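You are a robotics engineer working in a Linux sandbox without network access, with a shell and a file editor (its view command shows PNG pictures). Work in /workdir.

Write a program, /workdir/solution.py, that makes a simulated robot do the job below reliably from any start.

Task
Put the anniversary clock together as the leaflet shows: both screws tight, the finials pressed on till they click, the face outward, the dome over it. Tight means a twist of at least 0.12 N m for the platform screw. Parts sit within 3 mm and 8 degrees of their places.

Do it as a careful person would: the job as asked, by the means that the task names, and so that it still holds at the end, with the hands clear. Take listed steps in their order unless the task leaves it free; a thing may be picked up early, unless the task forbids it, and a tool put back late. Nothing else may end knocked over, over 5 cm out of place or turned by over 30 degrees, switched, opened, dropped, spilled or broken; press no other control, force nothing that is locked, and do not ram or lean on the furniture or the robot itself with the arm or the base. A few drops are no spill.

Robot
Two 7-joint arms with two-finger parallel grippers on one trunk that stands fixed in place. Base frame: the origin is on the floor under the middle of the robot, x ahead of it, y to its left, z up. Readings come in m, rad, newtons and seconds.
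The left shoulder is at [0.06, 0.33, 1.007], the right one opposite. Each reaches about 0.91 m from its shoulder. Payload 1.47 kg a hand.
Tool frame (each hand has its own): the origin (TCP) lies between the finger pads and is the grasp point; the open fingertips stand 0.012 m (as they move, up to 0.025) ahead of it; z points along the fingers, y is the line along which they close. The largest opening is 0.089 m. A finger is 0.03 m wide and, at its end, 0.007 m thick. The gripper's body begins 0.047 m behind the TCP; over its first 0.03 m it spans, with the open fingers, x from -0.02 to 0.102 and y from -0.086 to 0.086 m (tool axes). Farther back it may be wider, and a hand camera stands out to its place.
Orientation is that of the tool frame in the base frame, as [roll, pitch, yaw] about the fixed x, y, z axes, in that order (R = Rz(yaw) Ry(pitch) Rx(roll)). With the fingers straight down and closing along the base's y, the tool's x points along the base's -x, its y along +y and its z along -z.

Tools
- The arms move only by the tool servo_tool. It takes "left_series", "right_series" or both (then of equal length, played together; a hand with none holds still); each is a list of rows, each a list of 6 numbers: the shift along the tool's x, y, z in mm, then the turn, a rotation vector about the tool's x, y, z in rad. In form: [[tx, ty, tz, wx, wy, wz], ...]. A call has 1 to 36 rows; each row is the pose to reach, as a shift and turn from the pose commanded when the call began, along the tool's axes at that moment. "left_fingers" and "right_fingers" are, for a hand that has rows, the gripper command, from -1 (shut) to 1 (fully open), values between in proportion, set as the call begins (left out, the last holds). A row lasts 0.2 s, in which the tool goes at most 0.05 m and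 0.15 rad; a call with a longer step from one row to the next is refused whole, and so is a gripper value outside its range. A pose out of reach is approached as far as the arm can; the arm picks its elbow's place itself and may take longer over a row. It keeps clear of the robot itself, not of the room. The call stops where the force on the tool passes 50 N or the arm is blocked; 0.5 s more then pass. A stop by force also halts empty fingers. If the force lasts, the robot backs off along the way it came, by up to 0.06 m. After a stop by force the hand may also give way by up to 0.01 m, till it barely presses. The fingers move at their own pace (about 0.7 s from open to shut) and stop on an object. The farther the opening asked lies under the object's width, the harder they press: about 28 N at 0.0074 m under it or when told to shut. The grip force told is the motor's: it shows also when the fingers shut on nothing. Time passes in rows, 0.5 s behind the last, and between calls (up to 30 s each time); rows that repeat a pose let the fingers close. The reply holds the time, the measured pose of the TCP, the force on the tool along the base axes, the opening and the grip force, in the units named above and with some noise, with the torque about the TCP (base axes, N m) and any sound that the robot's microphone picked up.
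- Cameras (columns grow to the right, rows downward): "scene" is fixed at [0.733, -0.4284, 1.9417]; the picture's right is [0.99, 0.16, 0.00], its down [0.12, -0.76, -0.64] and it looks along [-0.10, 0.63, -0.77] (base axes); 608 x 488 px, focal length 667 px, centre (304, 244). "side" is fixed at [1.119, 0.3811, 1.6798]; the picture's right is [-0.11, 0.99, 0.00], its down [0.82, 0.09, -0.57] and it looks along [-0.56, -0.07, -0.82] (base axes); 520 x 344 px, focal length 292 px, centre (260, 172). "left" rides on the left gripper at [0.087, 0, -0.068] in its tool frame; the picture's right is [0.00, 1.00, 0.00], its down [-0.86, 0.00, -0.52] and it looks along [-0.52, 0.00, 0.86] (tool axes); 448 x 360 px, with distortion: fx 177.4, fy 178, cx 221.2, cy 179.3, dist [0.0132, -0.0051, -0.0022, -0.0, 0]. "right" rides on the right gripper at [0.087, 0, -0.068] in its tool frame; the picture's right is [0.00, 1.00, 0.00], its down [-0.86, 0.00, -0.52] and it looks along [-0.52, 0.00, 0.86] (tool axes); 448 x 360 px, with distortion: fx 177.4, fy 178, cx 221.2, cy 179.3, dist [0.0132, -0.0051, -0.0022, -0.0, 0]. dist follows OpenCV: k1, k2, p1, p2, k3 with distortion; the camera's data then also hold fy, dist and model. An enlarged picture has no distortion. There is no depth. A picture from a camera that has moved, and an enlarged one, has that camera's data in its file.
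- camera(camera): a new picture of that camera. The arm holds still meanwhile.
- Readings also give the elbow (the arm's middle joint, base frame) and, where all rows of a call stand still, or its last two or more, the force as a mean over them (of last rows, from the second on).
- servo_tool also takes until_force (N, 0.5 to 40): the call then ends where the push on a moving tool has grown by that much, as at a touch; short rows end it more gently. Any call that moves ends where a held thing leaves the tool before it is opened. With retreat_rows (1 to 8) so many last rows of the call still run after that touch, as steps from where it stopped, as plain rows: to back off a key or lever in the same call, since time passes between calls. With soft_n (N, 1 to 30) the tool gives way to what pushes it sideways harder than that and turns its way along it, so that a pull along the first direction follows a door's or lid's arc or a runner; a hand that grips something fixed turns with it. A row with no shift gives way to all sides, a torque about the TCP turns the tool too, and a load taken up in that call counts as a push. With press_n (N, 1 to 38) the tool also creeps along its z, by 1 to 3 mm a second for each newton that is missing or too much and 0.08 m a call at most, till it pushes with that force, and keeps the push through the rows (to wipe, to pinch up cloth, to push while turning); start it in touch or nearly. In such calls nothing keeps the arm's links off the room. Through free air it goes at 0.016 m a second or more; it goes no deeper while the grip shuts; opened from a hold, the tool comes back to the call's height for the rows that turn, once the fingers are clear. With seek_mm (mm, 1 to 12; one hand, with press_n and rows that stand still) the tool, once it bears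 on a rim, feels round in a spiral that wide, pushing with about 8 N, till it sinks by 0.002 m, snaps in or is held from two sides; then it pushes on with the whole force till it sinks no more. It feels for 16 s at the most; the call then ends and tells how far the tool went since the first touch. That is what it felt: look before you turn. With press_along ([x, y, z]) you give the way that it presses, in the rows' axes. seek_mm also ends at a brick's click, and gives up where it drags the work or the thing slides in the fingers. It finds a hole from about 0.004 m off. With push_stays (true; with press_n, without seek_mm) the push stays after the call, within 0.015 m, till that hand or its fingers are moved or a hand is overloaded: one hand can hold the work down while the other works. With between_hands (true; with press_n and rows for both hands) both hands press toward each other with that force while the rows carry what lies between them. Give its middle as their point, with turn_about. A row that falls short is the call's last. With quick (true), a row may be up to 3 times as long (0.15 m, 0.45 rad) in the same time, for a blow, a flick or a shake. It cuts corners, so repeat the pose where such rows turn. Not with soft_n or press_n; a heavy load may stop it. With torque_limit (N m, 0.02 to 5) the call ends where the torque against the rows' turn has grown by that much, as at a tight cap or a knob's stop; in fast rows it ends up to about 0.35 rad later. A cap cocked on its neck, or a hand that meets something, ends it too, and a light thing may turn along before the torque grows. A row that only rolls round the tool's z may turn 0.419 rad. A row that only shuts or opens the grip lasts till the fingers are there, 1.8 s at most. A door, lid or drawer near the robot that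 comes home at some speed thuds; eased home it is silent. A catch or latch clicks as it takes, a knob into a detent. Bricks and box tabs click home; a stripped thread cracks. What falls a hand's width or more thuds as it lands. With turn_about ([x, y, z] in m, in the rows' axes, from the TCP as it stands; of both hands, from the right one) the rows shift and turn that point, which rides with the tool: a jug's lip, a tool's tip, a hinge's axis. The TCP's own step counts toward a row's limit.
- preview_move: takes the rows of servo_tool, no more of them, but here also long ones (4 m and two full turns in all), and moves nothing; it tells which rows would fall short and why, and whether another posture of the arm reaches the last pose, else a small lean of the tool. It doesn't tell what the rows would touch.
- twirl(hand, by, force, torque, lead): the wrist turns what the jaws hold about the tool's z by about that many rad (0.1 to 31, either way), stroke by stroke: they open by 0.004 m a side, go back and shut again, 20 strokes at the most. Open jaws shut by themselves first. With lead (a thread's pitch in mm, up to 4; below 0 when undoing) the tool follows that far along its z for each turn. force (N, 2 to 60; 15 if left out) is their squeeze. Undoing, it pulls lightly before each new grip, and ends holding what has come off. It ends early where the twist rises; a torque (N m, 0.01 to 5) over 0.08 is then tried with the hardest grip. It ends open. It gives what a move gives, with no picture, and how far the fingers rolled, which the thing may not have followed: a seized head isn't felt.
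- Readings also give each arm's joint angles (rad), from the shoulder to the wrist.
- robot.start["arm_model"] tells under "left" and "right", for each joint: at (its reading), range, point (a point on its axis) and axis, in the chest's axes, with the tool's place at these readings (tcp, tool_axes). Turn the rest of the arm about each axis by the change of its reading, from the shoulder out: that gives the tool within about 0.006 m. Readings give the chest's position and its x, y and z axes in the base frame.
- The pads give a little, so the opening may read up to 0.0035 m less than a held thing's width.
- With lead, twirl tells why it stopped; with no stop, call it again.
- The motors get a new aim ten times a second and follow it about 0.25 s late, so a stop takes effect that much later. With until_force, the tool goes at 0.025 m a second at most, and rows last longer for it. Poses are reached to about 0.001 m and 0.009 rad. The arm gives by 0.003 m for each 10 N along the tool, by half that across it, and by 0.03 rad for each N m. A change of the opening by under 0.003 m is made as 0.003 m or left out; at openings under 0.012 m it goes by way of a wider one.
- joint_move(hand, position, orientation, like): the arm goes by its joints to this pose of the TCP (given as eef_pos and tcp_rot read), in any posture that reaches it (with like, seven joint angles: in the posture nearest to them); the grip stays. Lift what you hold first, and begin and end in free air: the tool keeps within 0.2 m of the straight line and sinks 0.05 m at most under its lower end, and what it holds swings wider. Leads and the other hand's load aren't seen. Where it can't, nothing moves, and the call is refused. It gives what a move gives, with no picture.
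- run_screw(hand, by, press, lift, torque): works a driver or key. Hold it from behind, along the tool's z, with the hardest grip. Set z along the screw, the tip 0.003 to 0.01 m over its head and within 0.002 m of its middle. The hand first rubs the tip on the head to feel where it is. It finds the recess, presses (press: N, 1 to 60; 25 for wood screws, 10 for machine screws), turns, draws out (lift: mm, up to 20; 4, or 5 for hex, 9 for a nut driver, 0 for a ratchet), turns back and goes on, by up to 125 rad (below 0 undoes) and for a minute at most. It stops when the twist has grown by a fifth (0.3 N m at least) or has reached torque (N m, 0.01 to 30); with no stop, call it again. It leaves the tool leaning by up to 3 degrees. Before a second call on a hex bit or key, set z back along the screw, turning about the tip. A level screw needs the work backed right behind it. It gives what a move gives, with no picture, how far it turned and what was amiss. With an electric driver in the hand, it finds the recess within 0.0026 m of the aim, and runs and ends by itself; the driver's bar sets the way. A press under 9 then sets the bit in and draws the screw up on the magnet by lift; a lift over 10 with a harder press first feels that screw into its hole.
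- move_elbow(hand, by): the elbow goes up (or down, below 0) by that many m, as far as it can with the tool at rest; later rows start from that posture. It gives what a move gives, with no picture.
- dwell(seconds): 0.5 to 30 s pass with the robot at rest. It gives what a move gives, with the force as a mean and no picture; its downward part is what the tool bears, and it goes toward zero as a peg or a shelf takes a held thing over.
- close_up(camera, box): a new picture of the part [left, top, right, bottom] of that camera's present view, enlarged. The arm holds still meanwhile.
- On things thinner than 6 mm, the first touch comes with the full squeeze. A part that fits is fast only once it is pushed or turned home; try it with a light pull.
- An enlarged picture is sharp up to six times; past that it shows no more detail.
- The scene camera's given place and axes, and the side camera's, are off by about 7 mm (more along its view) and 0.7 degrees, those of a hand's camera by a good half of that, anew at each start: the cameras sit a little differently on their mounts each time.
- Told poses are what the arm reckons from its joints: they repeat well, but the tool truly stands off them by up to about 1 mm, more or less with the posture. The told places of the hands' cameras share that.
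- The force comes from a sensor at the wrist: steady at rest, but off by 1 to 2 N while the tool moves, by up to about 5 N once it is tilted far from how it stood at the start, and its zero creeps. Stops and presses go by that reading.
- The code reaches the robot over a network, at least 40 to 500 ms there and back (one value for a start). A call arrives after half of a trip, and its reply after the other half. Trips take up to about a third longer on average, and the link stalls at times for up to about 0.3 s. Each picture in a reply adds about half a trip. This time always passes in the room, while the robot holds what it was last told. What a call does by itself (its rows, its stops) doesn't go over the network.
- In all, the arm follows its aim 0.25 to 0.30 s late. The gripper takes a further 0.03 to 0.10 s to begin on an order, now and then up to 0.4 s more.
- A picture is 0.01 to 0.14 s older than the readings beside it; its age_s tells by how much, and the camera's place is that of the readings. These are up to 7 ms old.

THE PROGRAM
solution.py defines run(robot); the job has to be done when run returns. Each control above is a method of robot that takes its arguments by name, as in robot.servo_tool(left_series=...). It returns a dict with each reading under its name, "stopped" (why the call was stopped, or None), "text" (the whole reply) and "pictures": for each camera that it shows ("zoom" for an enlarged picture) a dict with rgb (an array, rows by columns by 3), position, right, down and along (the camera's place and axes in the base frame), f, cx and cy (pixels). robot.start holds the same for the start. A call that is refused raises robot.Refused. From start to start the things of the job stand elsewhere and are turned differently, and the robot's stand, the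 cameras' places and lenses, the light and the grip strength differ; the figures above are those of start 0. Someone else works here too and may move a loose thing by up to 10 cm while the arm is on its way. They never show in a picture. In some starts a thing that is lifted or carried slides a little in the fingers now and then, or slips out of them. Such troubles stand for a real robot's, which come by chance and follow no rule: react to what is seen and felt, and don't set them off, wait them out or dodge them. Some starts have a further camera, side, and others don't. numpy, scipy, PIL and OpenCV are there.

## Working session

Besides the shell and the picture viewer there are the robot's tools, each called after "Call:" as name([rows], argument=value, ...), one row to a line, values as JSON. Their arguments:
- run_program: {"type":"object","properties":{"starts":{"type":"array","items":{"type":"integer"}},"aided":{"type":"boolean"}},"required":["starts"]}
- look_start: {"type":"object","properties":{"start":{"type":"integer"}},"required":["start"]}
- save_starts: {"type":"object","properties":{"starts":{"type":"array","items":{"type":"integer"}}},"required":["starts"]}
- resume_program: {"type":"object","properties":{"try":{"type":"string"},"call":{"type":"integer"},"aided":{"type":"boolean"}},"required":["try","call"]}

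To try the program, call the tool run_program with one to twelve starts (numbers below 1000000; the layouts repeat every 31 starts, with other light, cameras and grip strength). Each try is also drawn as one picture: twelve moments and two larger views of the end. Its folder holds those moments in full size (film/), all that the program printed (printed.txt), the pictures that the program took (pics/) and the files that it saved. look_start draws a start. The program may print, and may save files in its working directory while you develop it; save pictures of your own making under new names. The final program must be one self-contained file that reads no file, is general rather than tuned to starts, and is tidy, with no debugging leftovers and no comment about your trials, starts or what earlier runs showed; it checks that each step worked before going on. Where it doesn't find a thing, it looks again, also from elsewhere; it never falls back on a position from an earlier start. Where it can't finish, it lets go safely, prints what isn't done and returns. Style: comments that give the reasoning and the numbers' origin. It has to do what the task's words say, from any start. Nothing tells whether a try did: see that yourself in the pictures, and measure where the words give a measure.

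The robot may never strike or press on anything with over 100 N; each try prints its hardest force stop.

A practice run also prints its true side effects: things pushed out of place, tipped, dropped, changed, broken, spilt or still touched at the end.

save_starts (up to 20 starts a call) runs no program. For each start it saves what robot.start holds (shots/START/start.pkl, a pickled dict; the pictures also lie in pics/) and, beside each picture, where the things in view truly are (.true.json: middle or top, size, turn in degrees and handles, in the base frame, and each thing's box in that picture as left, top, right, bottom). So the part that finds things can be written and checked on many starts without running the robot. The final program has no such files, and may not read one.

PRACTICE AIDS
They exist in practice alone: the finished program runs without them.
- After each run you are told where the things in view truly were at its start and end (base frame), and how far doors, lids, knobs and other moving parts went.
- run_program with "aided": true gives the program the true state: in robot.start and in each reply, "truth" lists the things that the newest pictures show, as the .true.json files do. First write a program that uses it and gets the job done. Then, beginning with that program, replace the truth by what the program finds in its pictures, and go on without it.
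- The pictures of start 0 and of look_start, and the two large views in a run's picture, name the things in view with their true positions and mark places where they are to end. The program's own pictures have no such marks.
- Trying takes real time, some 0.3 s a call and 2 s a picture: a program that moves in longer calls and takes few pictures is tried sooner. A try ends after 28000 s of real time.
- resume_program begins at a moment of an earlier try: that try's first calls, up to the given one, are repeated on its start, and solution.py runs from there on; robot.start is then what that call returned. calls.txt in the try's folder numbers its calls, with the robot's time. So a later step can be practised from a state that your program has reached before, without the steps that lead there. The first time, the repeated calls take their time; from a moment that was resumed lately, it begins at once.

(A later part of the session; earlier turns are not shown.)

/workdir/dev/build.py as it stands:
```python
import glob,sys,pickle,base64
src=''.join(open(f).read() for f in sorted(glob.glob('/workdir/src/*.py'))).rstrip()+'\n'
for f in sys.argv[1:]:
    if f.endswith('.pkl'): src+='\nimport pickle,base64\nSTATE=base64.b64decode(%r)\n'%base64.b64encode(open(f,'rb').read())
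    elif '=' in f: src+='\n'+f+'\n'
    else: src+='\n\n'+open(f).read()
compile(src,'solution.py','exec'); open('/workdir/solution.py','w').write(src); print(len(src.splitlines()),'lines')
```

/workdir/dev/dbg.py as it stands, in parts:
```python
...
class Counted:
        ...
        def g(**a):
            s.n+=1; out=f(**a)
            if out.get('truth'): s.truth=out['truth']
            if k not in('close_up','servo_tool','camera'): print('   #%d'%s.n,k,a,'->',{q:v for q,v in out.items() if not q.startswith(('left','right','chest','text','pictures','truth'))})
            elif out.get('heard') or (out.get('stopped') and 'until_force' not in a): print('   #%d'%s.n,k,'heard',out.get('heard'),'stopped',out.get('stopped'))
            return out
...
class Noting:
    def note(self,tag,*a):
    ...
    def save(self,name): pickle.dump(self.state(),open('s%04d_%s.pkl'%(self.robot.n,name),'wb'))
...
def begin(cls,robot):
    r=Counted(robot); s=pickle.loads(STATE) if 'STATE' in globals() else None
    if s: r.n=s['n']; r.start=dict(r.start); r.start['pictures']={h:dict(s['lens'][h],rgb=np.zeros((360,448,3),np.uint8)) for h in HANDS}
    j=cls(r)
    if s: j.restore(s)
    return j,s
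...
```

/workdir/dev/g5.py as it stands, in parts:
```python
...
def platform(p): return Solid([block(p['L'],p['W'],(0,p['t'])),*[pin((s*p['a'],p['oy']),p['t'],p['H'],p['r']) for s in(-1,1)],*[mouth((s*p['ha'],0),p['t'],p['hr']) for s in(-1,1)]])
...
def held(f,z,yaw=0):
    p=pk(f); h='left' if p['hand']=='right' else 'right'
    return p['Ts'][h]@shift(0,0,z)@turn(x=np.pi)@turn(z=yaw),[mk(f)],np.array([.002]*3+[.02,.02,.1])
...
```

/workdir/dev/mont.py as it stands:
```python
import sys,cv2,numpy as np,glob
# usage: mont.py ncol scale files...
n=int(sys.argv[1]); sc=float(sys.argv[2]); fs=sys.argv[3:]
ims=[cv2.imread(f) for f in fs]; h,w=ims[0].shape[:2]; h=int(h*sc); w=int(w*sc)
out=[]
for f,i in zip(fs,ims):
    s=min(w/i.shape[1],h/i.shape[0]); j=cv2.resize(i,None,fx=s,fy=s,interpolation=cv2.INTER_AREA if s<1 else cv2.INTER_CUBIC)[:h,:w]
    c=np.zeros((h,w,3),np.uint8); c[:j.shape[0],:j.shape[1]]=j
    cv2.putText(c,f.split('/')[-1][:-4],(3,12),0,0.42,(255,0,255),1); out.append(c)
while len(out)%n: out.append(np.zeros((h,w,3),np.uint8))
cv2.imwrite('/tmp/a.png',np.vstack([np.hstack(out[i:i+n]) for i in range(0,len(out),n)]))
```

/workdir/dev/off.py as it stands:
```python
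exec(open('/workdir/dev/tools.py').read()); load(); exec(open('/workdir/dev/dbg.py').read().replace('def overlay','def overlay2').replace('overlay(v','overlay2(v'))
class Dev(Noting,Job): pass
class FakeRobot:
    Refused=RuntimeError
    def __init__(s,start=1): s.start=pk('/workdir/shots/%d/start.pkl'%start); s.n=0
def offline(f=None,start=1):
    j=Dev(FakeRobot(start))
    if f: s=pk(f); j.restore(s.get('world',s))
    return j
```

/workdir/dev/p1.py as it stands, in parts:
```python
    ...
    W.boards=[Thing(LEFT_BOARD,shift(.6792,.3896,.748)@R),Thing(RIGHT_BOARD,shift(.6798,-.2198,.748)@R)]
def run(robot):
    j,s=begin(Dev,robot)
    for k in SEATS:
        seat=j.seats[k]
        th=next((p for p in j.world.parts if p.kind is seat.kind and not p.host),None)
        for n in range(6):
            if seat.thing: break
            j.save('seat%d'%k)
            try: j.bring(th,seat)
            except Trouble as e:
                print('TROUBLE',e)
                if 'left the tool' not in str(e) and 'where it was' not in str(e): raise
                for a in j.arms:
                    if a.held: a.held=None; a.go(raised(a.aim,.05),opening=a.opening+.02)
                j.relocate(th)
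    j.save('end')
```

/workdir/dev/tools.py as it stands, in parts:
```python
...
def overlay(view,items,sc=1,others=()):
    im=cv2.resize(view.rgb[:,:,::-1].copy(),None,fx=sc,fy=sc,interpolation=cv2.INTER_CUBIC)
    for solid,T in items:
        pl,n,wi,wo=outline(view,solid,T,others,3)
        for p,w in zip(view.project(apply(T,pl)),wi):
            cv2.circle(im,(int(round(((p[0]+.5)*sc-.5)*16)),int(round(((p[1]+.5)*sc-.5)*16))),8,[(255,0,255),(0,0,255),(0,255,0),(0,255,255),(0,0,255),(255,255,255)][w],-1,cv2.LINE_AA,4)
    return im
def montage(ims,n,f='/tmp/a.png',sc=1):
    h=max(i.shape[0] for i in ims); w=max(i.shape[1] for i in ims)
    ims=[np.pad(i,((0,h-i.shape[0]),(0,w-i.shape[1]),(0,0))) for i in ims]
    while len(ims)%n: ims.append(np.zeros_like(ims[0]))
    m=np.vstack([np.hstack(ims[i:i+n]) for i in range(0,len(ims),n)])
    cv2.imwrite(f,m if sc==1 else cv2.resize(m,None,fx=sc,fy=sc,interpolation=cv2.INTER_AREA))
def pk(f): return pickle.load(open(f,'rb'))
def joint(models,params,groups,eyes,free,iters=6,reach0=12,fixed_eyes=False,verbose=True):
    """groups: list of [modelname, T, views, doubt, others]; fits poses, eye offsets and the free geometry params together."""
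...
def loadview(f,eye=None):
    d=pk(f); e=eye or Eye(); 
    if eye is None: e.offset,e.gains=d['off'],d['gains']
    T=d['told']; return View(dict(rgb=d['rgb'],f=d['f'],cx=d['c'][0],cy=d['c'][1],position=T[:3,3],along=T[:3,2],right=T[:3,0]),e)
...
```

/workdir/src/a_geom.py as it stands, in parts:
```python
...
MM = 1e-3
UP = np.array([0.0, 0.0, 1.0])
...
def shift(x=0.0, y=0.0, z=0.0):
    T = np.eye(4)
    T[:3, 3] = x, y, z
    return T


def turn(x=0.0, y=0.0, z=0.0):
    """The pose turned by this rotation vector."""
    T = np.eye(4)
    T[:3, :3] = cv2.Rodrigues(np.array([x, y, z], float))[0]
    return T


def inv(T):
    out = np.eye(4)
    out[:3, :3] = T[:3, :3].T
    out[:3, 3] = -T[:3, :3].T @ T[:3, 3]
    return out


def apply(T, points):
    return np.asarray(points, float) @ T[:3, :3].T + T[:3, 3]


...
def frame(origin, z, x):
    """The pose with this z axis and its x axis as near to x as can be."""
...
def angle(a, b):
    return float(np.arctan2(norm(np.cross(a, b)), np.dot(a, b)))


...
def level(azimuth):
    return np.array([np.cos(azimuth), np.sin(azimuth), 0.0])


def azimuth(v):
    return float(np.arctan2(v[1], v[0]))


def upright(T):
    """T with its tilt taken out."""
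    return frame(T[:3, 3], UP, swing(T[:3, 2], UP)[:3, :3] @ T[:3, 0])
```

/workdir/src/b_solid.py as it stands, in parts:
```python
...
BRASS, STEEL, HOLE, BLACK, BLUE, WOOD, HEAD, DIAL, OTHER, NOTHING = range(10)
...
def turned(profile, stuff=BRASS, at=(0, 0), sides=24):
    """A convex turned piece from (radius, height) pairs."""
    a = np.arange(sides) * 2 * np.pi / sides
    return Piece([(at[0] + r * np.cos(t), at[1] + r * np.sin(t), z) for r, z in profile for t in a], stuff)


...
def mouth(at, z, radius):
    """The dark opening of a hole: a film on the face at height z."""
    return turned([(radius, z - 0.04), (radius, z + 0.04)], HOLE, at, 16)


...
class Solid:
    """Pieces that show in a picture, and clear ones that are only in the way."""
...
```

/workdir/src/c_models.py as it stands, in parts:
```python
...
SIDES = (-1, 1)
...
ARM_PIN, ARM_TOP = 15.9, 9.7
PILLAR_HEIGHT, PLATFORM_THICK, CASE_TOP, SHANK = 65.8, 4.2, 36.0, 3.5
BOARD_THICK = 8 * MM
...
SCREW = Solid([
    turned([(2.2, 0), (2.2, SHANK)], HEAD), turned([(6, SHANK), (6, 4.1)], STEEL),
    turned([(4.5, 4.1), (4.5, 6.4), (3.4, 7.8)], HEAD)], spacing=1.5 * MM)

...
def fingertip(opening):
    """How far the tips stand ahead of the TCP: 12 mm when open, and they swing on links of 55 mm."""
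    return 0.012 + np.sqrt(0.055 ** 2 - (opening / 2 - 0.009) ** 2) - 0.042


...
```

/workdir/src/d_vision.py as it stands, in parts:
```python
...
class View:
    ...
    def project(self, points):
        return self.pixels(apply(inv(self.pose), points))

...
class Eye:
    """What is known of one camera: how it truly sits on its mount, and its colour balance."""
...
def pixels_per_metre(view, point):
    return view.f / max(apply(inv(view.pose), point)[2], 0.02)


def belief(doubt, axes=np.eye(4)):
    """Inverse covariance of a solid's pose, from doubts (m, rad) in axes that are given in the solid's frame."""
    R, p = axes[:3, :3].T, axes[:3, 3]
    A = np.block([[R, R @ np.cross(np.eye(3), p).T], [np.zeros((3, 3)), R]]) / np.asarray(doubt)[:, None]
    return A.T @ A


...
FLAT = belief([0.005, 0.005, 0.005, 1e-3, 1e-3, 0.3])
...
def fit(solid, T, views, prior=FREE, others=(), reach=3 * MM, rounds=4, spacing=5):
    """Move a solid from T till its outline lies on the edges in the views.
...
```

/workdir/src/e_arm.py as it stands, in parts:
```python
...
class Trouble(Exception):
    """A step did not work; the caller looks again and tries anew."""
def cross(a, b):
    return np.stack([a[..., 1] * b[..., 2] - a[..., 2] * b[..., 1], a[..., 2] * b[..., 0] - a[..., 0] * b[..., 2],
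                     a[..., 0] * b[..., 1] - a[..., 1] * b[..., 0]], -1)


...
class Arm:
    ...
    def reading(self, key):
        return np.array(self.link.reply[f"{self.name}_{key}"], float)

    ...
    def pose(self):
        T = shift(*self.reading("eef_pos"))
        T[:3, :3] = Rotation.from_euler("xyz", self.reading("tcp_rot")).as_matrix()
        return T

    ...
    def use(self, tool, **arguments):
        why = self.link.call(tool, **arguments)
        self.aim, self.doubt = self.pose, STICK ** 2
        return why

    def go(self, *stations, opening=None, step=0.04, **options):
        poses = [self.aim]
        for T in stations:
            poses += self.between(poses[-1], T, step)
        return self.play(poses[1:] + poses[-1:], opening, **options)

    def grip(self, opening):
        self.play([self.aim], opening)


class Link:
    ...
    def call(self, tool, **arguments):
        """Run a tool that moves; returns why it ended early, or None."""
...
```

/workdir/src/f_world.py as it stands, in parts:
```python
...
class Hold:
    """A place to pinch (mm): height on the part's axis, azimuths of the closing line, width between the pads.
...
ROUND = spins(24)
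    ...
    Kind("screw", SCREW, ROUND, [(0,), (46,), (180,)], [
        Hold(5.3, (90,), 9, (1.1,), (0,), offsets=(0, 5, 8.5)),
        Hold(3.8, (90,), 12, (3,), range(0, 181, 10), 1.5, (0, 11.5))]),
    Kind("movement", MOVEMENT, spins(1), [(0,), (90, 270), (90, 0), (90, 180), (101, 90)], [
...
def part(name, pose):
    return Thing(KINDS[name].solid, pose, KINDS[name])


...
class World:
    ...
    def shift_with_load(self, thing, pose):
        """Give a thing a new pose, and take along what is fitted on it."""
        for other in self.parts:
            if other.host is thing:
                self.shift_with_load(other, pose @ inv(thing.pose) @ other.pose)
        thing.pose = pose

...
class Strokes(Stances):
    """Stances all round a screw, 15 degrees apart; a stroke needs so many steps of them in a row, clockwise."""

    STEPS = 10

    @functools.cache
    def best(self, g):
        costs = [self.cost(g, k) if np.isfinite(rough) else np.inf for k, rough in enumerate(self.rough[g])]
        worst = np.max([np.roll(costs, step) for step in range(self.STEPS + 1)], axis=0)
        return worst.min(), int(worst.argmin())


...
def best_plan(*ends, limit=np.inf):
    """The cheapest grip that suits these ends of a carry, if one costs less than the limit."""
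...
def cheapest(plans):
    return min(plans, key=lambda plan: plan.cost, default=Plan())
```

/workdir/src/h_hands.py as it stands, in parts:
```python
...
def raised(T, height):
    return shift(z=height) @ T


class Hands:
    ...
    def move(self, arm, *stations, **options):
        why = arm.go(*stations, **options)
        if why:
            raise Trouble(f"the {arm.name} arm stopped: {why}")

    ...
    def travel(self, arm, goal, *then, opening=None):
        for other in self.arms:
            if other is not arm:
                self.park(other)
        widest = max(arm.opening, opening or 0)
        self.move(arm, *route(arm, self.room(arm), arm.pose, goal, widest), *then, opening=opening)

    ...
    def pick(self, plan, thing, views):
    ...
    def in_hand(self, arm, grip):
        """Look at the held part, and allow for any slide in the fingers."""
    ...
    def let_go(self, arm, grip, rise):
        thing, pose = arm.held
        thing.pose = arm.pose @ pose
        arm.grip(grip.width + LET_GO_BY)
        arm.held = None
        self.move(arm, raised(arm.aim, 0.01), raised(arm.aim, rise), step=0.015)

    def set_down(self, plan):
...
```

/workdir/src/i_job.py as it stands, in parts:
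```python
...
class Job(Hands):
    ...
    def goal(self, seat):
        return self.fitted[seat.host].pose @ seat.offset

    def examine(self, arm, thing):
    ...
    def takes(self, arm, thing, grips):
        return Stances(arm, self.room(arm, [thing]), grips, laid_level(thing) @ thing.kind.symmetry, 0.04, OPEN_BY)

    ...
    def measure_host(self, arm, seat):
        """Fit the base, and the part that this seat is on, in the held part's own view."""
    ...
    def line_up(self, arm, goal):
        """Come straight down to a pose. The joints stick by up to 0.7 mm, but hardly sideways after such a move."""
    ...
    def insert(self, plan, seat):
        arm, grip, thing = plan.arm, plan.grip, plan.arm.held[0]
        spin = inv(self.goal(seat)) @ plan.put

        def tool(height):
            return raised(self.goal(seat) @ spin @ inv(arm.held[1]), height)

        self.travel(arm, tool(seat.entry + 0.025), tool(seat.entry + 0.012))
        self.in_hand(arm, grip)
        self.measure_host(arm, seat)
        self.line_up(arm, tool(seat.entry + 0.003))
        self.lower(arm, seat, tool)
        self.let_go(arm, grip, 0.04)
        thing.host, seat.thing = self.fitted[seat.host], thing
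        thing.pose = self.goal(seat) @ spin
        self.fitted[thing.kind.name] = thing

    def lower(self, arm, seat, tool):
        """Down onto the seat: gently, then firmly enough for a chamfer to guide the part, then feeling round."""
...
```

Call:
resume_program(try="runs/025_start1", call=113, aided=true)

```text
start 1: the program ran to its end; ended at 447 s after 40 calls; force stops 0; side effects: ck driver is still touched; picture: runs/029_start1/film.png
truly, at the start (base frame, m): clock base middle [0.605, 0.03, 0.788], turned 75.0 degrees; pendulum middle [0.699, 0.225, 0.771], turned -103.0 degrees; pendulum weight middle [0.554, 0.402, 0.756], turned 38.0 degrees; pendulum weight middle [0.556, 0.458, 0.756], turned -72.0 degrees; pendulum weight middle [0.644, 0.371, 0.756], turned -66.0 degrees; pendulum weight middle [0.685, 0.451, 0.756], turned -96.0 degrees; pillar middle [0.66, 0.48, 0.781], turned -90.0 degrees; pillar middle [0.66, 0.42, 0.781], turned -90.0 degrees; platform middle [0.751, 0.485, 0.762], turned -68.0 degrees; clock movement middle [0.659, -0.34, 0.769], turned 31.0 degrees; clock face middle [0.765, 0.315, 0.776], turned -90.0 degrees; clear dome middle [0.721, -0.163, 0.845], turned -113.0 degrees; platform screw middle [0.58, -0.229, 0.752], turned 109.0 degrees; platform screw middle [0.539, -0.291, 0.744], turned 162.0 degrees; finial middle [0.8, -0.317, 0.754], turned -61.0 degrees; finial middle [0.868, -0.168, 0.746], turned 114.0 degrees
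truly, at the end (base frame, m): clock base middle [0.604, 0.028, 0.788], turned 75.0 degrees; pendulum middle [0.603, 0.028, 0.797], turned -105.0 degrees; pendulum weight middle [0.554, 0.402, 0.756], turned 38.0 degrees; pendulum weight middle [0.556, 0.458, 0.756], turned -72.0 degrees; pendulum weight middle [0.644, 0.371, 0.756], turned -66.0 degrees; pendulum weight middle [0.685, 0.451, 0.756], turned -96.0 degrees; pillar middle [0.593, -0.012, 0.798], turned -117.0 degrees; platform middle [0.604, 0.029, 0.837], turned -105.0 degrees; clock movement middle [0.659, -0.34, 0.769], turned 31.0 degrees; clock face middle [0.765, 0.315, 0.776], turned -90.0 degrees; clear dome middle [0.721, -0.163, 0.845], turned -113.0 degrees; platform screw middle [0.593, -0.012, 0.836], turned 8.0 degrees; platform screw middle [0.539, -0.291, 0.744], turned 162.0 degrees; finial middle [0.8, -0.317, 0.754], turned -149.0 degrees; finial middle [0.868, -0.168, 0.746], turned 114.0 degrees; stubby screwdriver middle [0.59, -0.012, 0.885], turned -180.0 degrees
4.683644292594986 [ -69.43    0.     32.63    0.   1692.97    0.  ]
inf None
#84 t=408 examine screwdriver [ 588.9 -159.8  760.4] tilt 82.1 0.7279
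#86 t=414 last look screwdriver [ 588.9 -160.   761. ] tilt 82.6 0.6485 0.7289
#89 t=418 grip screwdriver 0.0346 0.036 [ 0.33  0.87 -0.2   1.04  1.46 -1.88]
#92 t=425 in hand screwdriver [592.9 -11.9 899.2] tilt 1.1 0.5309 [ 0.32 -0.07  0.35  3.38 15.88  8.15]
#93 t=425 base base [603.1  28.4 787.9] tilt 0.0 0.5357 [-0.08  0.65 -0.01  0.    0.01  0.84]
#94 t=427 line up [-0.21 -0.31 -0.21]
#95 t=429 line up [-0.11 -0.11 -0.21]
hover [-0.11 -0.11  2.79] [-0.1  0.1 -1.3] tz -0.053 w 36.0 None [76.0, 69.0]
touch [0.06 0.03 0.04] [0.5 0.4 0.2] tz -0.048 w 36.0 stop [76.0, 69.0]
s00 [ 0.9   0.01 -2.87] [ 2.  -0.1  4.5] tz 0.012 w 36.0 None [76.0, 65.0]
s01 [ 0.99 -0.17 -2.96] [-0.1  0.2  9. ] tz -0.096 w 36.0 None [76.0, 59.0]
s02 [ 0.9  -0.04 -2.83] [-0.4  0.3  8.3] tz 0.099 w 36.0 None [76.0, 52.0]
s03 [ 1.09 -0.11 -2.95] [-0.4  0.1  8.3] tz 0.135 w 36.0 None [76.0, 45.0]
s04 [ 0.97 -0.07 -3.06] [-0.6  0.5  8.2] tz 0.135 w 36.0 None [76.0, 38.0]
s05 [ 0.84 -0.15 -2.96] [ 0.  -0.2  8.7] tz 0.235 w 36.0 None [75.0, 32.0]
s06 [ 0.88  0.05 -3.19] [0.4 0.1 7.8] tz 0.217 w 36.0 None [75.0, 25.0]
s07 [ 1.23  0.15 -3.04] [-0.9  0.3  8.1] tz 0.327 w 35.7 None [75.0, 20.0]
s08 [ 1.6   0.07 -3.25] [-0.1  0.1  7.9] tz 0.398 w 35.7 None [75.0, 14.0]
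s09 [ 1.9  -0.05 -3.32] [-1.2  0.   9.4] tz 0.443 w 35.7 None [75.0, 8.0]
```

```bash
cd /workdir/runs/029_start1; ls; python ../../dev/mont.py 4 0.8 hover.png touch.png s00.png s01.png s04.png s09.png n0092*.jpg n0084*0.jpg; tail -32 calls.txt | cut -c1-220
```

```text
calls.txt
film
film.png
hover.png
n0084_examine_screwdriver0.jpg
n0084_examine_screwdriver1.jpg
n0086_lastlook_screwdriver0.jpg
n0092_inhand_screwdriver0.jpg
n0093_base_base0.jpg
pics
printed.txt
s00.png
s0095_hover.pkl
s01.png
s02.png
s03.png
s04.png
s05.png
s06.png
s07.png
s08.png
s09.png
solution.py
touch.png
122 415.2 s servo_tool
123 417.1 s servo_tool
124 418.2 s servo_tool
125 419.8 s servo_tool
126 425.0 s servo_tool
127 425.1 s close_up
128 425.4 s close_up
129 426.9 s servo_tool
130 428.6 s servo_tool
131 428.7 s close_up
132 430.8 s servo_tool
133 431.0 s close_up
134 432.3 s servo_tool
135 432.4 s close_up
136 433.8 s servo_tool
137 433.9 s close_up
138 435.5 s servo_tool
139 435.6 s close_up
140 437.0 s servo_tool
141 437.1 s close_up
142 438.5 s servo_tool
143 438.6 s close_up
144 440.0 s servo_tool
145 440.1 s close_up
146 441.5 s servo_tool
147 441.6 s close_up
148 443.5 s servo_tool
149 443.7 s close_up
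150 445.5 s servo_tool
151 445.6 s close_up
152 447.0 s servo_tool
153 447.1 s close_up
```

View /tmp/a.png

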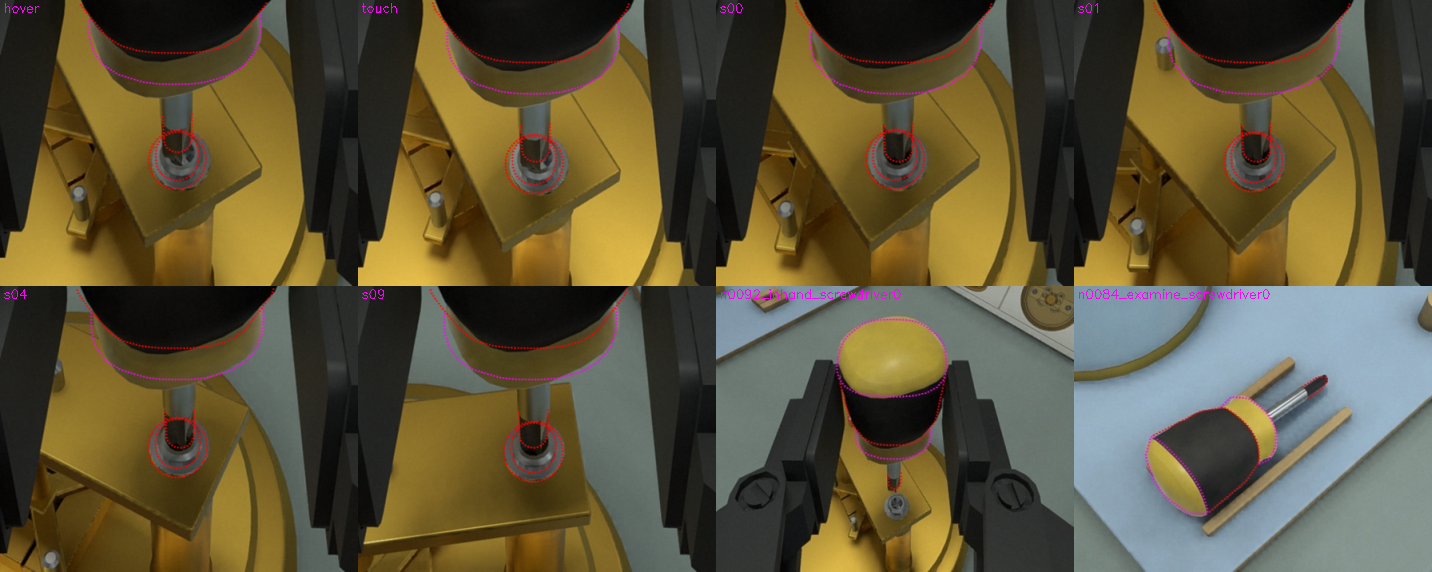

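```bash
cd /workdir
python - <<'EOF'
import re
s=open('src/i_job.py').read()
s=s.replace('''        self.lower(arm, seat, tool)
        self.let_go(arm, grip, 0.04)
        thing.host, seat.thing = self.fitted[seat.host], thing
        thing.pose = self.goal(seat) @ spin
        self.fitted[thing.kind.name] = thing
''','''        {"screw": self.start_screw, "finial": self.press_finial}.get(seat.kind.name, self.lower)(arm, seat, tool)
        self.let_go(arm, grip, 0.04)
        thing.host, seat.thing = self.fitted[seat.host], thing
        thing.pose = self.goal(seat) @ spin
        self.fitted[thing.kind.name] = thing
        if seat.kind.name == "screw":
            self.run_down(arm, seat)
''')
s+='''
    def press_finial(self, arm, seat, tool):
        for force in (4, 10, 20, 30, 38):
            why = arm.go(tool(-0.004 - 0.0003 * force), step=MM, until_force=force if force == 4 else 10)
            self.note("pressed", bool(why), (arm.pose[:3, 3] - tool(0)[:3, 3]) * 1000, arm.reading("force"), self.link.reply.get("heard"))
            if self.link.reply.get("heard"):
                break

    # ------------------------------------------------------------ the screws

    def start_screw(self, arm, seat, tool):
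        """Stand the screw in the mouth of its rod; it goes in by a millimetre or so, and must then be turned."""
        why = arm.go(tool(-0.001), step=0.8 * MM, until_force=3)
        self.note("stood", bool(why), (arm.pose[:3, 3] - tool(0)[:3, 3]) * 1000, arm.reading("force"))

    def run_down(self, arm, seat):
        """Turn the screw with the fingertips till its flange meets the platform."""
        top = apply(self.goal(seat), [0, 0, SHANK * MM])
        along = self.goal(seat)[:3, 0]
        T = min((frame(top, -UP, s * along) for s in SIDES), key=lambda T: abs(arm.twist(T)))

        def tool(height, opening):
            return raised(T, height + fingertip(opening))

        # The head's straight flank is only 2 mm high, so the tips first feel for the platform beside it.
        self.move(arm, tool(0.02, 0.018), tool(0.012, 0.018), opening=0.018)
        self.move(arm, tool(0.004, 0.018), step=0.004)
        why = arm.go(tool(-0.003, 0.018), step=0.8 * MM, until_force=2)
        floor = (arm.pose[:3, 3] - tool(0, arm.opening)[:3, 3])[2]
        self.note("platform at", bool(why), floor * 1000, arm.opening, arm.reading("force"))
        self.move(arm, tool(floor + 0.01, 0.009), tool(floor + 0.0034, 0.009), step=0.004)
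        arm.grip(0)
        self.note("head", arm.opening, (arm.pose[:3, 3] - tool(floor, arm.opening)[:3, 3]) * 1000, arm.reading("force"))
        for _ in range(7):
            why = arm.use("twirl", hand=arm.name, by=2 * np.pi, lead=0.8, force=20, torque=0.05)
            self.note("twirled", why, arm.opening, (arm.pose[:3, 3] - tool(floor, 0.009)[:3, 3]) * 1000, arm.twist(arm.pose))
            if why:
                break
        arm.grip(0.018)
        self.move(arm, raised(arm.aim, 0.01), raised(arm.aim, 0.04), step=0.015)

    def driver_plan(self, arm, driver, seats):
        grips = [g for g in driver.kind.grips if g.pose[2, 0] > 0]
        room = self.room(arm, [driver])
        return best_plan(self.takes(arm, driver, grips),
                         *[Strokes(arm, room, grips, raised(self.goal(seat), 0.006) @ ROUND, 0.012, 0) for seat in seats])

    def tighten(self, driver):
        seats = [seat for seat in self.seats if seat.kind.name == "screw"]
        arm = cheapest(self.driver_plan(arm, driver, seats) for arm in self.arms).arm
        views = self.examine(arm, driver)
        plan = self.driver_plan(arm, driver, seats)
        self.pick(plan, driver, views)
        for seat, start in zip(seats, plan.poses[1:]):
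            self.drive(plan, seat, start)
        plan.put = plan.taken
        self.set_down(plan)

    def load_on_tip(self, arm, readings):
        """Force and torque at the driver's tip in the tool's axes, in which the sensor's bias stays the same."""
        loads = []
        for k in range(readings):
            if k:
                self.link.call("dwell", seconds=0.5)
            force, torque = (arm.reading(key) @ arm.pose[:3, :3] for key in ("force", "ft_torque"))
            loads.append(np.r_[force, torque - np.cross(arm.held[1][:3, 3], force)])
        self.note("loads", np.array(loads)[:, 3:] @ arm.held[1][:3, 2])
        return np.mean(loads, axis=0)

    def drive(self, plan, seat, start):
        arm = plan.arm
        spin = inv(raised(self.goal(seat), 0.006)) @ start

        def tool(height, turned=0.0):
            return raised(self.goal(seat) @ spin @ turn(z=-turned) @ inv(arm.held[1]), SCREW.high[2] + height)

        def twist(readings):
            return (self.load_on_tip(arm, readings) - zero)[3:] @ arm.held[1][:3, 2]

        self.travel(arm, tool(0.03), tool(0.012))
        self.in_hand(arm, plan.grip)
        self.measure_host(arm, seat)
        for stroke in range(4):
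            self.line_up(arm, tool(0.003))
            zero = self.load_on_tip(arm, 5)
            arm.go(tool(-0.006), step=MM, until_force=4)
            down, tip = [float(v) for v in -arm.pose[2, :3]], [float(v) for v in arm.held[1][:3, 3]]
            for k in range(15):
                rows = [[0, 0, 0] + [v * a for v in down] for a in (0.04, 0.08, 0.12)]
                arm.use("servo_tool", **{f"{arm.name}_series": rows}, press_n=9, press_along=down, turn_about=tip,
                        push_stays=True)
                self.note("stroke", k, (apply(arm.pose, tip) - apply(self.goal(seat), [0, 0, SCREW.high[2]])) * 1000)
                tight = twist(1) > 0.2 and twist(4) > 0.25
                if tight:
                    break
            self.move(arm, raised(arm.aim, 0.006), raised(arm.aim, 0.016), step=0.004)
            if tight:
                return
        raise Trouble("the screw does not get tight")
'''
open('src/i_job.py','w').write(s)
s=open('src/f_world.py').read()
s=s.replace("STEPS = 10","STEPS = 7")
open('src/f_world.py','w').write(s)
EOF
cat > dev/e1.py <<'EOF'
def run(robot):
    j,s=begin(Dev,robot); arm=j.arms[1]
    arm.go(raised(arm.pose,.05),opening=.089)
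    scr=[p for p in j.world.parts if p.kind.name=='screw'][0]; seat=j.seats[8]
    j.world.shift_with_load(j.fitted['base'],shift(-.001,-.0015)@j.fitted['base'].pose)
    scr.pose=j.goal(seat); scr.host=j.fitted['base']; seat.thing=scr
    d=part('screwdriver',frame([.589,-.2074,.7552],[0,1,.12],UP)); j.world.parts.append(d)
    seats(j,[9]); j.save('tighten')
    j.tighten(d); j.save('tight')
EOF
python - <<'EOF'
s=open('/workdir/dev/p1.py').read()
s=s.replace('''def run(robot):
    j,s=begin(Dev,robot)
    for k in SEATS:''','''def run(robot):
    j,s=begin(Dev,robot); seats(j,SEATS)
def seats(j,ks):
    for k in ks:''')
open('/workdir/dev/p1.py','w').write(s)
EOF
python dev/build.py dev/dbg.py dev/p1.py dev/e1.py runs/022_start1/s0078_seat8.pkl KEEP=1; sed -i 's/r.n=s\[.n.\];/r.n=globals().get("CALL0",s["n"]);/' dev/dbg.py;  python dev/build.py dev/dbg.py dev/p1.py dev/e1.py runs/022_start1/s0078_seat8.pkl KEEP=1 CALL0=113
```

```text
1641 lines
1643 lines
```

Call:
resume_program(try="runs/025_start1", call=113, aided=true)

```text
start 1: the program crashed; ended at 427 s after 22 calls; force stops 0; side effects: none; picture: runs/030_start1/film.png
truly, at the start (base frame, m): clock base middle [0.605, 0.03, 0.788], turned 75.0 degrees; pendulum middle [0.699, 0.225, 0.771], turned -103.0 degrees; pendulum weight middle [0.554, 0.402, 0.756], turned 38.0 degrees; pendulum weight middle [0.556, 0.458, 0.756], turned -72.0 degrees; pendulum weight middle [0.644, 0.371, 0.756], turned -66.0 degrees; pendulum weight middle [0.685, 0.451, 0.756], turned -96.0 degrees; pillar middle [0.66, 0.48, 0.781], turned -90.0 degrees; pillar middle [0.66, 0.42, 0.781], turned -90.0 degrees; platform middle [0.751, 0.485, 0.762], turned -68.0 degrees; clock movement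 middle [0.659, -0.34, 0.769], turned 31.0 degrees; clock face middle [0.765, 0.315, 0.776], turned -90.0 degrees; clear dome middle [0.721, -0.163, 0.845], turned -113.0 degrees; platform screw middle [0.58, -0.229, 0.752], turned 109.0 degrees; platform screw middle [0.539, -0.291, 0.744], turned 162.0 degrees; finial middle [0.8, -0.317, 0.754], turned -61.0 degrees; finial middle [0.868, -0.168, 0.746], turned 114.0 degrees
truly, at the end (base frame, m): clock base middle [0.604, 0.028, 0.788], turned 76.0 degrees; pendulum middle [0.603, 0.028, 0.797], turned -104.0 degrees; pendulum weight middle [0.554, 0.402, 0.756], turned 38.0 degrees; pendulum weight middle [0.556, 0.458, 0.756], turned -72.0 degrees; pendulum weight middle [0.644, 0.371, 0.756], turned -66.0 degrees; pendulum weight middle [0.685, 0.451, 0.756], turned -96.0 degrees; pillar middle [0.614, 0.069, 0.798], turned -119.0 degrees; pillar middle [0.593, -0.013, 0.798], turned -116.0 degrees; platform middle [0.604, 0.029, 0.837], turned -104.0 degrees; clock movement middle [0.659, -0.34, 0.769], turned 31.0 degrees; clock face middle [0.765, 0.315, 0.776], turned -90.0 degrees; clear dome middle [0.721, -0.163, 0.845], turned -113.0 degrees; platform screw middle [0.593, -0.012, 0.836], turned 69.0 degrees; platform screw middle [0.633, -0.06, 0.744], turned -113.0 degrees; finial middle [0.8, -0.317, 0.754], turned -149.0 degrees; finial middle [0.868, -0.168, 0.746], turned 114.0 degrees
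#114 t=394 plan screw left 1.4869 right 2.0882 False [    8.5      0.      29.02    -0.   -3141.59    -0.  ]
#118 t=401 examine screw [ 538.9 -291.2  745. ] tilt 6.7 0.8487
#118 t=401 plan screw left 1.4869 right 2.6527 False [    8.5      0.      29.02    -0.   -3141.59    -0.  ]
#120 t=404 last look screw [ 538.8 -291.1  745.3] tilt 2.6 0.8952 0.914
#123 t=408 grip screw 0.009 0.0088 [ 0.52  0.33  0.08  4.57  1.06 -0.78]
   #125 servo_tool heard thud stopped stopped in row 10 (right hand): the held thing left the tool; the commanded pose is now the measured one
TROUBLE the right arm stopped: stopped in row 10 (right hand): the held thing left the tool; the commanded pose is now the measured one
relocate screw [([0.633, -0.06, 0.744], 46)]
#135 t=427 relocated screw [632.9 -59.8 743.6] tilt 56.1 0.6346
#135 t=427 plan screw left 1.4869 None inf False None
TROUBLE no hand can take the screw as it lies
Traceback (most recent call last):
  File "solution.py", line 1635, in run
    seats(j,[9]); j.save('tighten')
    ~~~~~^^^^^^^
  File "solution.py", line 1618, in seats
    try: j.bring(th,seat)
         ~~~~~~~^^^^^^^^^
  File "solution.py", line 1352, in bring
    arm = self.plan(self.arms, thing, seat).arm
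          ~~~~~~~~~^^^^^^^^^^^^^^^^^^^^^^^^
  File "solution.py", line 1347, in plan
    raise Trouble(f"no hand can take the {seat.kind.name} as it lies")
<run_path>.Trouble: no hand can take the screw as it lies
```

```bash
cd /workdir/runs/030_start1; ls *.pkl; cat > /tmp/t.py <<'EOF'
exec(open('/workdir/dev/off.py').read())
ims=[]
for f in sorted(glob.glob('/workdir/runs/030_start1/n*screw*.pkl')):
    v=loadview(f); d=pk(f); c=v.project(apply(d['T'],SCREW.middle)).astype(int)
    s=int(pixels_per_metre(v,d['T'][:3,3])*.009)
    for items in ([],[(SCREW,d['T'])]):
        im=overlay(v,items,4); ims.append(cv2.resize(im[(c[1]-s)*4:(c[1]+s)*4,(c[0]-s)*4:(c[0]+s)*4],(300,300),interpolation=cv2.INTER_AREA))
montage(ims[0::2]+ims[1::2],5)
EOF
python /tmp/t.py
```

```text
n0118_examine_screw0.pkl
n0118_examine_screw1.pkl
n0120_lastlook_screw0.pkl
n0135_relocated_screw0.pkl
n0135_relocated_screw1.pkl
s0114_seat9.pkl
s0135_seat9.pklTraceback (most recent call last):
  File "/tmp/t.py", line 7, in <module>
    im=overlay(v,items,4); ims.append(cv2.resize(im[(c[1]-s)*4:(c[1]+s)*4,(c[0]-s)*4:(c[0]+s)*4],(300,300),interpolation=cv2.INTER_AREA))
  File "<string>", line 10, in overlay
IndexError: list index out of range
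```

View /tmp/a.png

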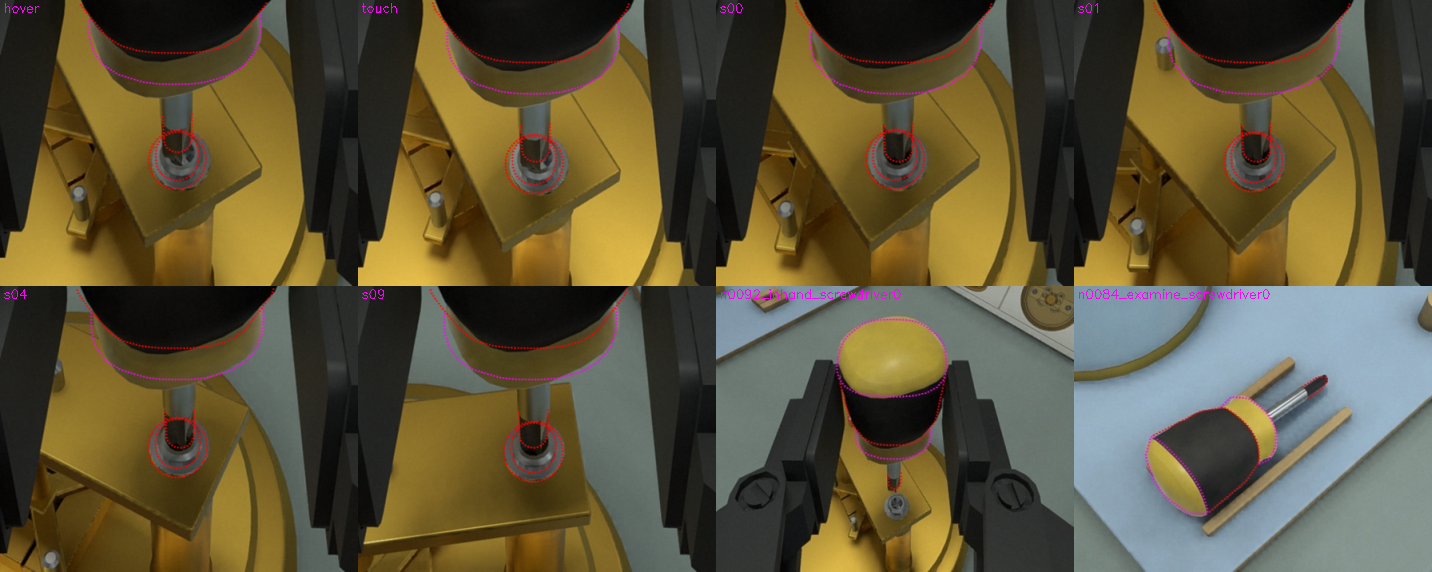

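```bash
cd /workdir; sed -i 's/(0,0,255),(255,255,255)\]\[w\]/(0,0,255),(255,255,255)][w%6]/' dev/tools.py; python /tmp/t.py && echo ok
```

```text
ok
```

View /tmp/a.png

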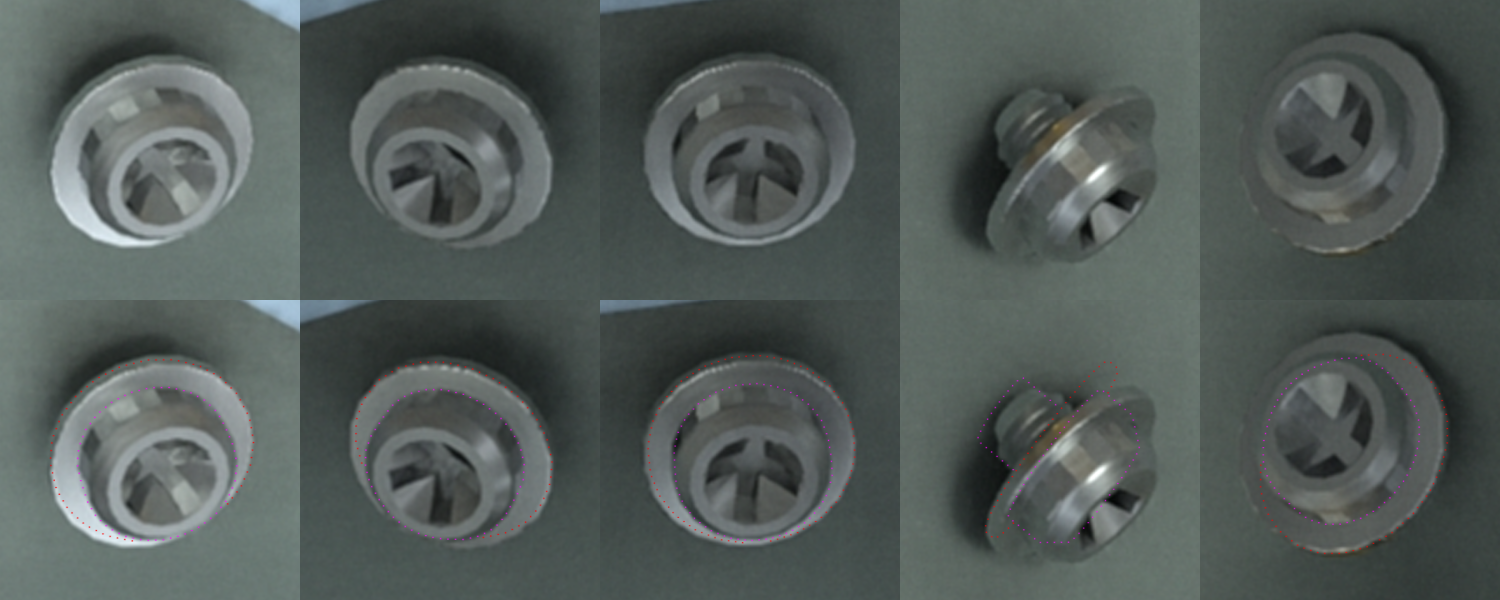

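```bash
cd /workdir; ls runs/0*/*screw*.pkl; cat > /tmp/t.py <<'EOF'
exec(open('/workdir/dev/off.py').read())
def scr(p): return Solid([turned([(p['rs'],0),(p['rs'],p['sh'])],HEAD),turned([(p['rf'],p['sh']),(p['rf'],p['hf'])],STEEL),
  turned([(p['rh'],p['hf']),(p['rh'],p['h1']),(p['rt'],p['ht'])],HEAD),mouth((0,0),p['ht'],p['rm'])])
P=dict(rs=2.2,sh=3.5,rf=6,hf=4.1,rh=4.5,h1=6.6,rt=3.5,ht=8.2,rm=2.8)
R='/workdir/runs/030_start1/'
e=Eye(); d=pk(R+'n0118_examine_screw0.pkl'); e.offset,e.gains=d['off'],d['gains']
up=[loadview(R+f,e) for f in('n0118_examine_screw0.pkl','n0118_examine_screw1.pkl','n0120_lastlook_screw0.pkl')]
e2=Eye(); d2=pk(R+'n0135_relocated_screw0.pkl'); e2.offset,e2.gains=d2['off'],d2['gains']
ti=[loadview(R+f,e2) for f in('n0135_relocated_screw0.pkl','n0135_relocated_screw1.pkl')]
S=scr(P); Tu=upright(d['T']); Tu[2,3]=.7405
Tu,sh=fit(S,Tu,up,FLAT,reach=1.5*MM); print(Tu[:3,3],sh)
res=[]
c=apply(d2['T'],S.middle)
for a in np.arange(12)*np.pi/6:
    T=shift(*c)@turn(*(level(a)*np.radians(46)))@shift(*-S.middle)
    T,sh=fit(S,T,ti,belief([.003]*3+[.15]*3,shift(*S.middle)),reach=2*MM); T,sh=fit(S,T,ti,belief([.003]*3+[.15]*3,shift(*S.middle)),reach=1*MM); res.append((sh,T)); print(round(sh,2),np.degrees(angle(T[:3,2],UP)).round(),np.degrees(azimuth(T[:3,2])).round(),(apply(T,S.middle)*1000).round(1))
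Tt=max(res,key=lambda r:r[0])[1]
G=[['s',Tu,up,np.array([.003]*3+[1e-3]*3),()],['s',Tt,ti,np.array([.003]*3+[.1,.1,1e-3]),()]]
joint({'s':scr},P,G,[e,e2],list(P),reach0=6,fixed_eyes=True); joint({'s':scr},P,G,[e,e2],list(P),reach0=4,fixed_eyes=True)
S=scr(P); ims=[]
for _,T,vs,*_ in G:
  print(np.degrees(angle(T[:3,2],UP)),apply(T,S.points)[:,2].min())
  for v in vs:
    c=v.project(apply(T,S.middle)).astype(int); s=int(pixels_per_metre(v,T[:3,3])*.009)
    im=overlay(v,[(S,T)],2); ims.append(cv2.resize(im[(c[1]-s)*2:(c[1]+s)*2,(c[0]-s)*2:(c[0]+s)*2],(300,300),interpolation=cv2.INTER_AREA))
montage(ims,5)
EOF
python /tmp/t.py
```

```text
runs/008_start1/screw0.pkl
runs/008_start1/screw1.pkl
runs/008_start1/screw2.pkl
runs/008_start1/screw3.pkl
runs/008_start1/screw4.pkl
runs/010_start8/screw0.pkl
runs/010_start8/screw1.pkl
runs/010_start8/screw2.pkl
runs/010_start8/screw3.pkl
runs/010_start8/screw_own.pkl
runs/030_start1/n0118_examine_screw0.pkl
runs/030_start1/n0118_examine_screw1.pkl
runs/030_start1/n0120_lastlook_screw0.pkl
runs/030_start1/n0135_relocated_screw0.pkl
runs/030_start1/n0135_relocated_screw1.pkl
[ 0.54 -0.29  0.74] 0.7207792207792207
0.59 43.0 -80.0 [633.4 -60.8 744.3]
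0.58 48.0 -69.0 [633.3 -60.6 744.3]
0.54 46.0 -66.0 [633.3 -60.6 744.1]
0.31 45.0 15.0 [632.2 -59.8 744.2]
0.29 54.0 27.0 [632.3 -59.2 743.3]
0.31 51.0 59.0 [632.2 -61.  745. ]
0.26 45.0 84.0 [632.3 -60.7 744.7]
0.32 67.0 117.0 [632.6 -60.9 743.4]
0.32 50.0 167.0 [633.  -60.4 743.7]
0.35 49.0 172.0 [633.1 -60.3 742.4]
0.41 51.0 -142.0 [632.9 -60.6 744.1]
0.46 58.0 -137.0 [632.7 -60.8 744.1]
median |res| px 0.55 n 569
  rs=2.38(0.10), sh=4.27(0.11), rf=6.15(0.02), hf=4.65(0.11), rh=4.51(0.03), h1=6.81(0.14), rt=3.82(0.09), ht=7.86(0.10), rm=2.86(0.02)
median |res| px 0.41 n 568
  rs=2.32(0.09), sh=4.47(0.11), rf=6.16(0.02), hf=4.63(0.11), rh=4.53(0.03), h1=6.64(0.14), rt=3.78(0.10), ht=7.75(0.11), rm=2.85(0.02)
0.018727130917385697 0.7408634995112221
44.82816553908901 0.7397584881353132
```

View /tmp/a.png

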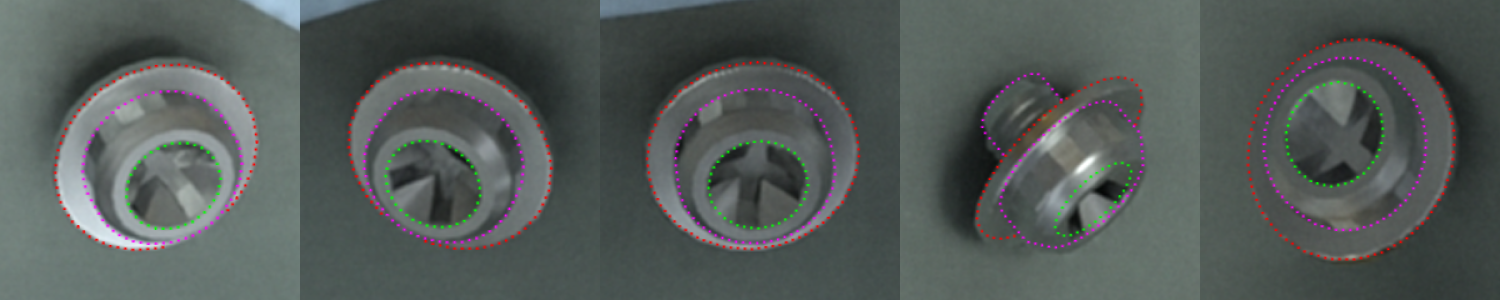

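```bash
cd /workdir; python - <<'EOF'
s=open('src/c_models.py').read()
s=s.replace("65.8, 4.2, 36.0, 3.5","65.8, 4.2, 36.0, 4.4")
s=s.replace('''    turned([(2.2, 0), (2.2, SHANK)], HEAD), turned([(6, SHANK), (6, 4.1)], STEEL),
    turned([(4.5, 4.1), (4.5, 6.4), (3.4, 7.8)], HEAD)], spacing=1.5 * MM)''','''    turned([(1.9, 0), (2.35, 0.6), (2.35, SHANK)], HEAD), turned([(6.15, SHANK), (6.15, 5.1)], STEEL),
    turned([(4.5, 5.1), (4.5, 7.2), (3.75, 8.4)], HEAD), mouth((0, 0), 8.4, 2.85)], spacing=1.5 * MM)''')
open('src/c_models.py','w').write(s)
s=open('src/f_world.py').read()
s=s.replace("Hold(5.3, (90,), 9, (1.1,), (0,), offsets=(0, 5, 8.5))","Hold(6.3, (90,), 9, (1.2,), (0,), offsets=(0, 5, 8.5))")
s=s.replace("Hold(3.8, (90,), 12, (3,)","Hold(4.8, (90,), 12.3, (3,)")
open('src/f_world.py','w').write(s)
EOF
python dev/build.py dev/dbg.py dev/p1.py dev/e1.py runs/022_start1/s0078_seat8.pkl KEEP=1 CALL0=113
```

```text
1643 lines
```

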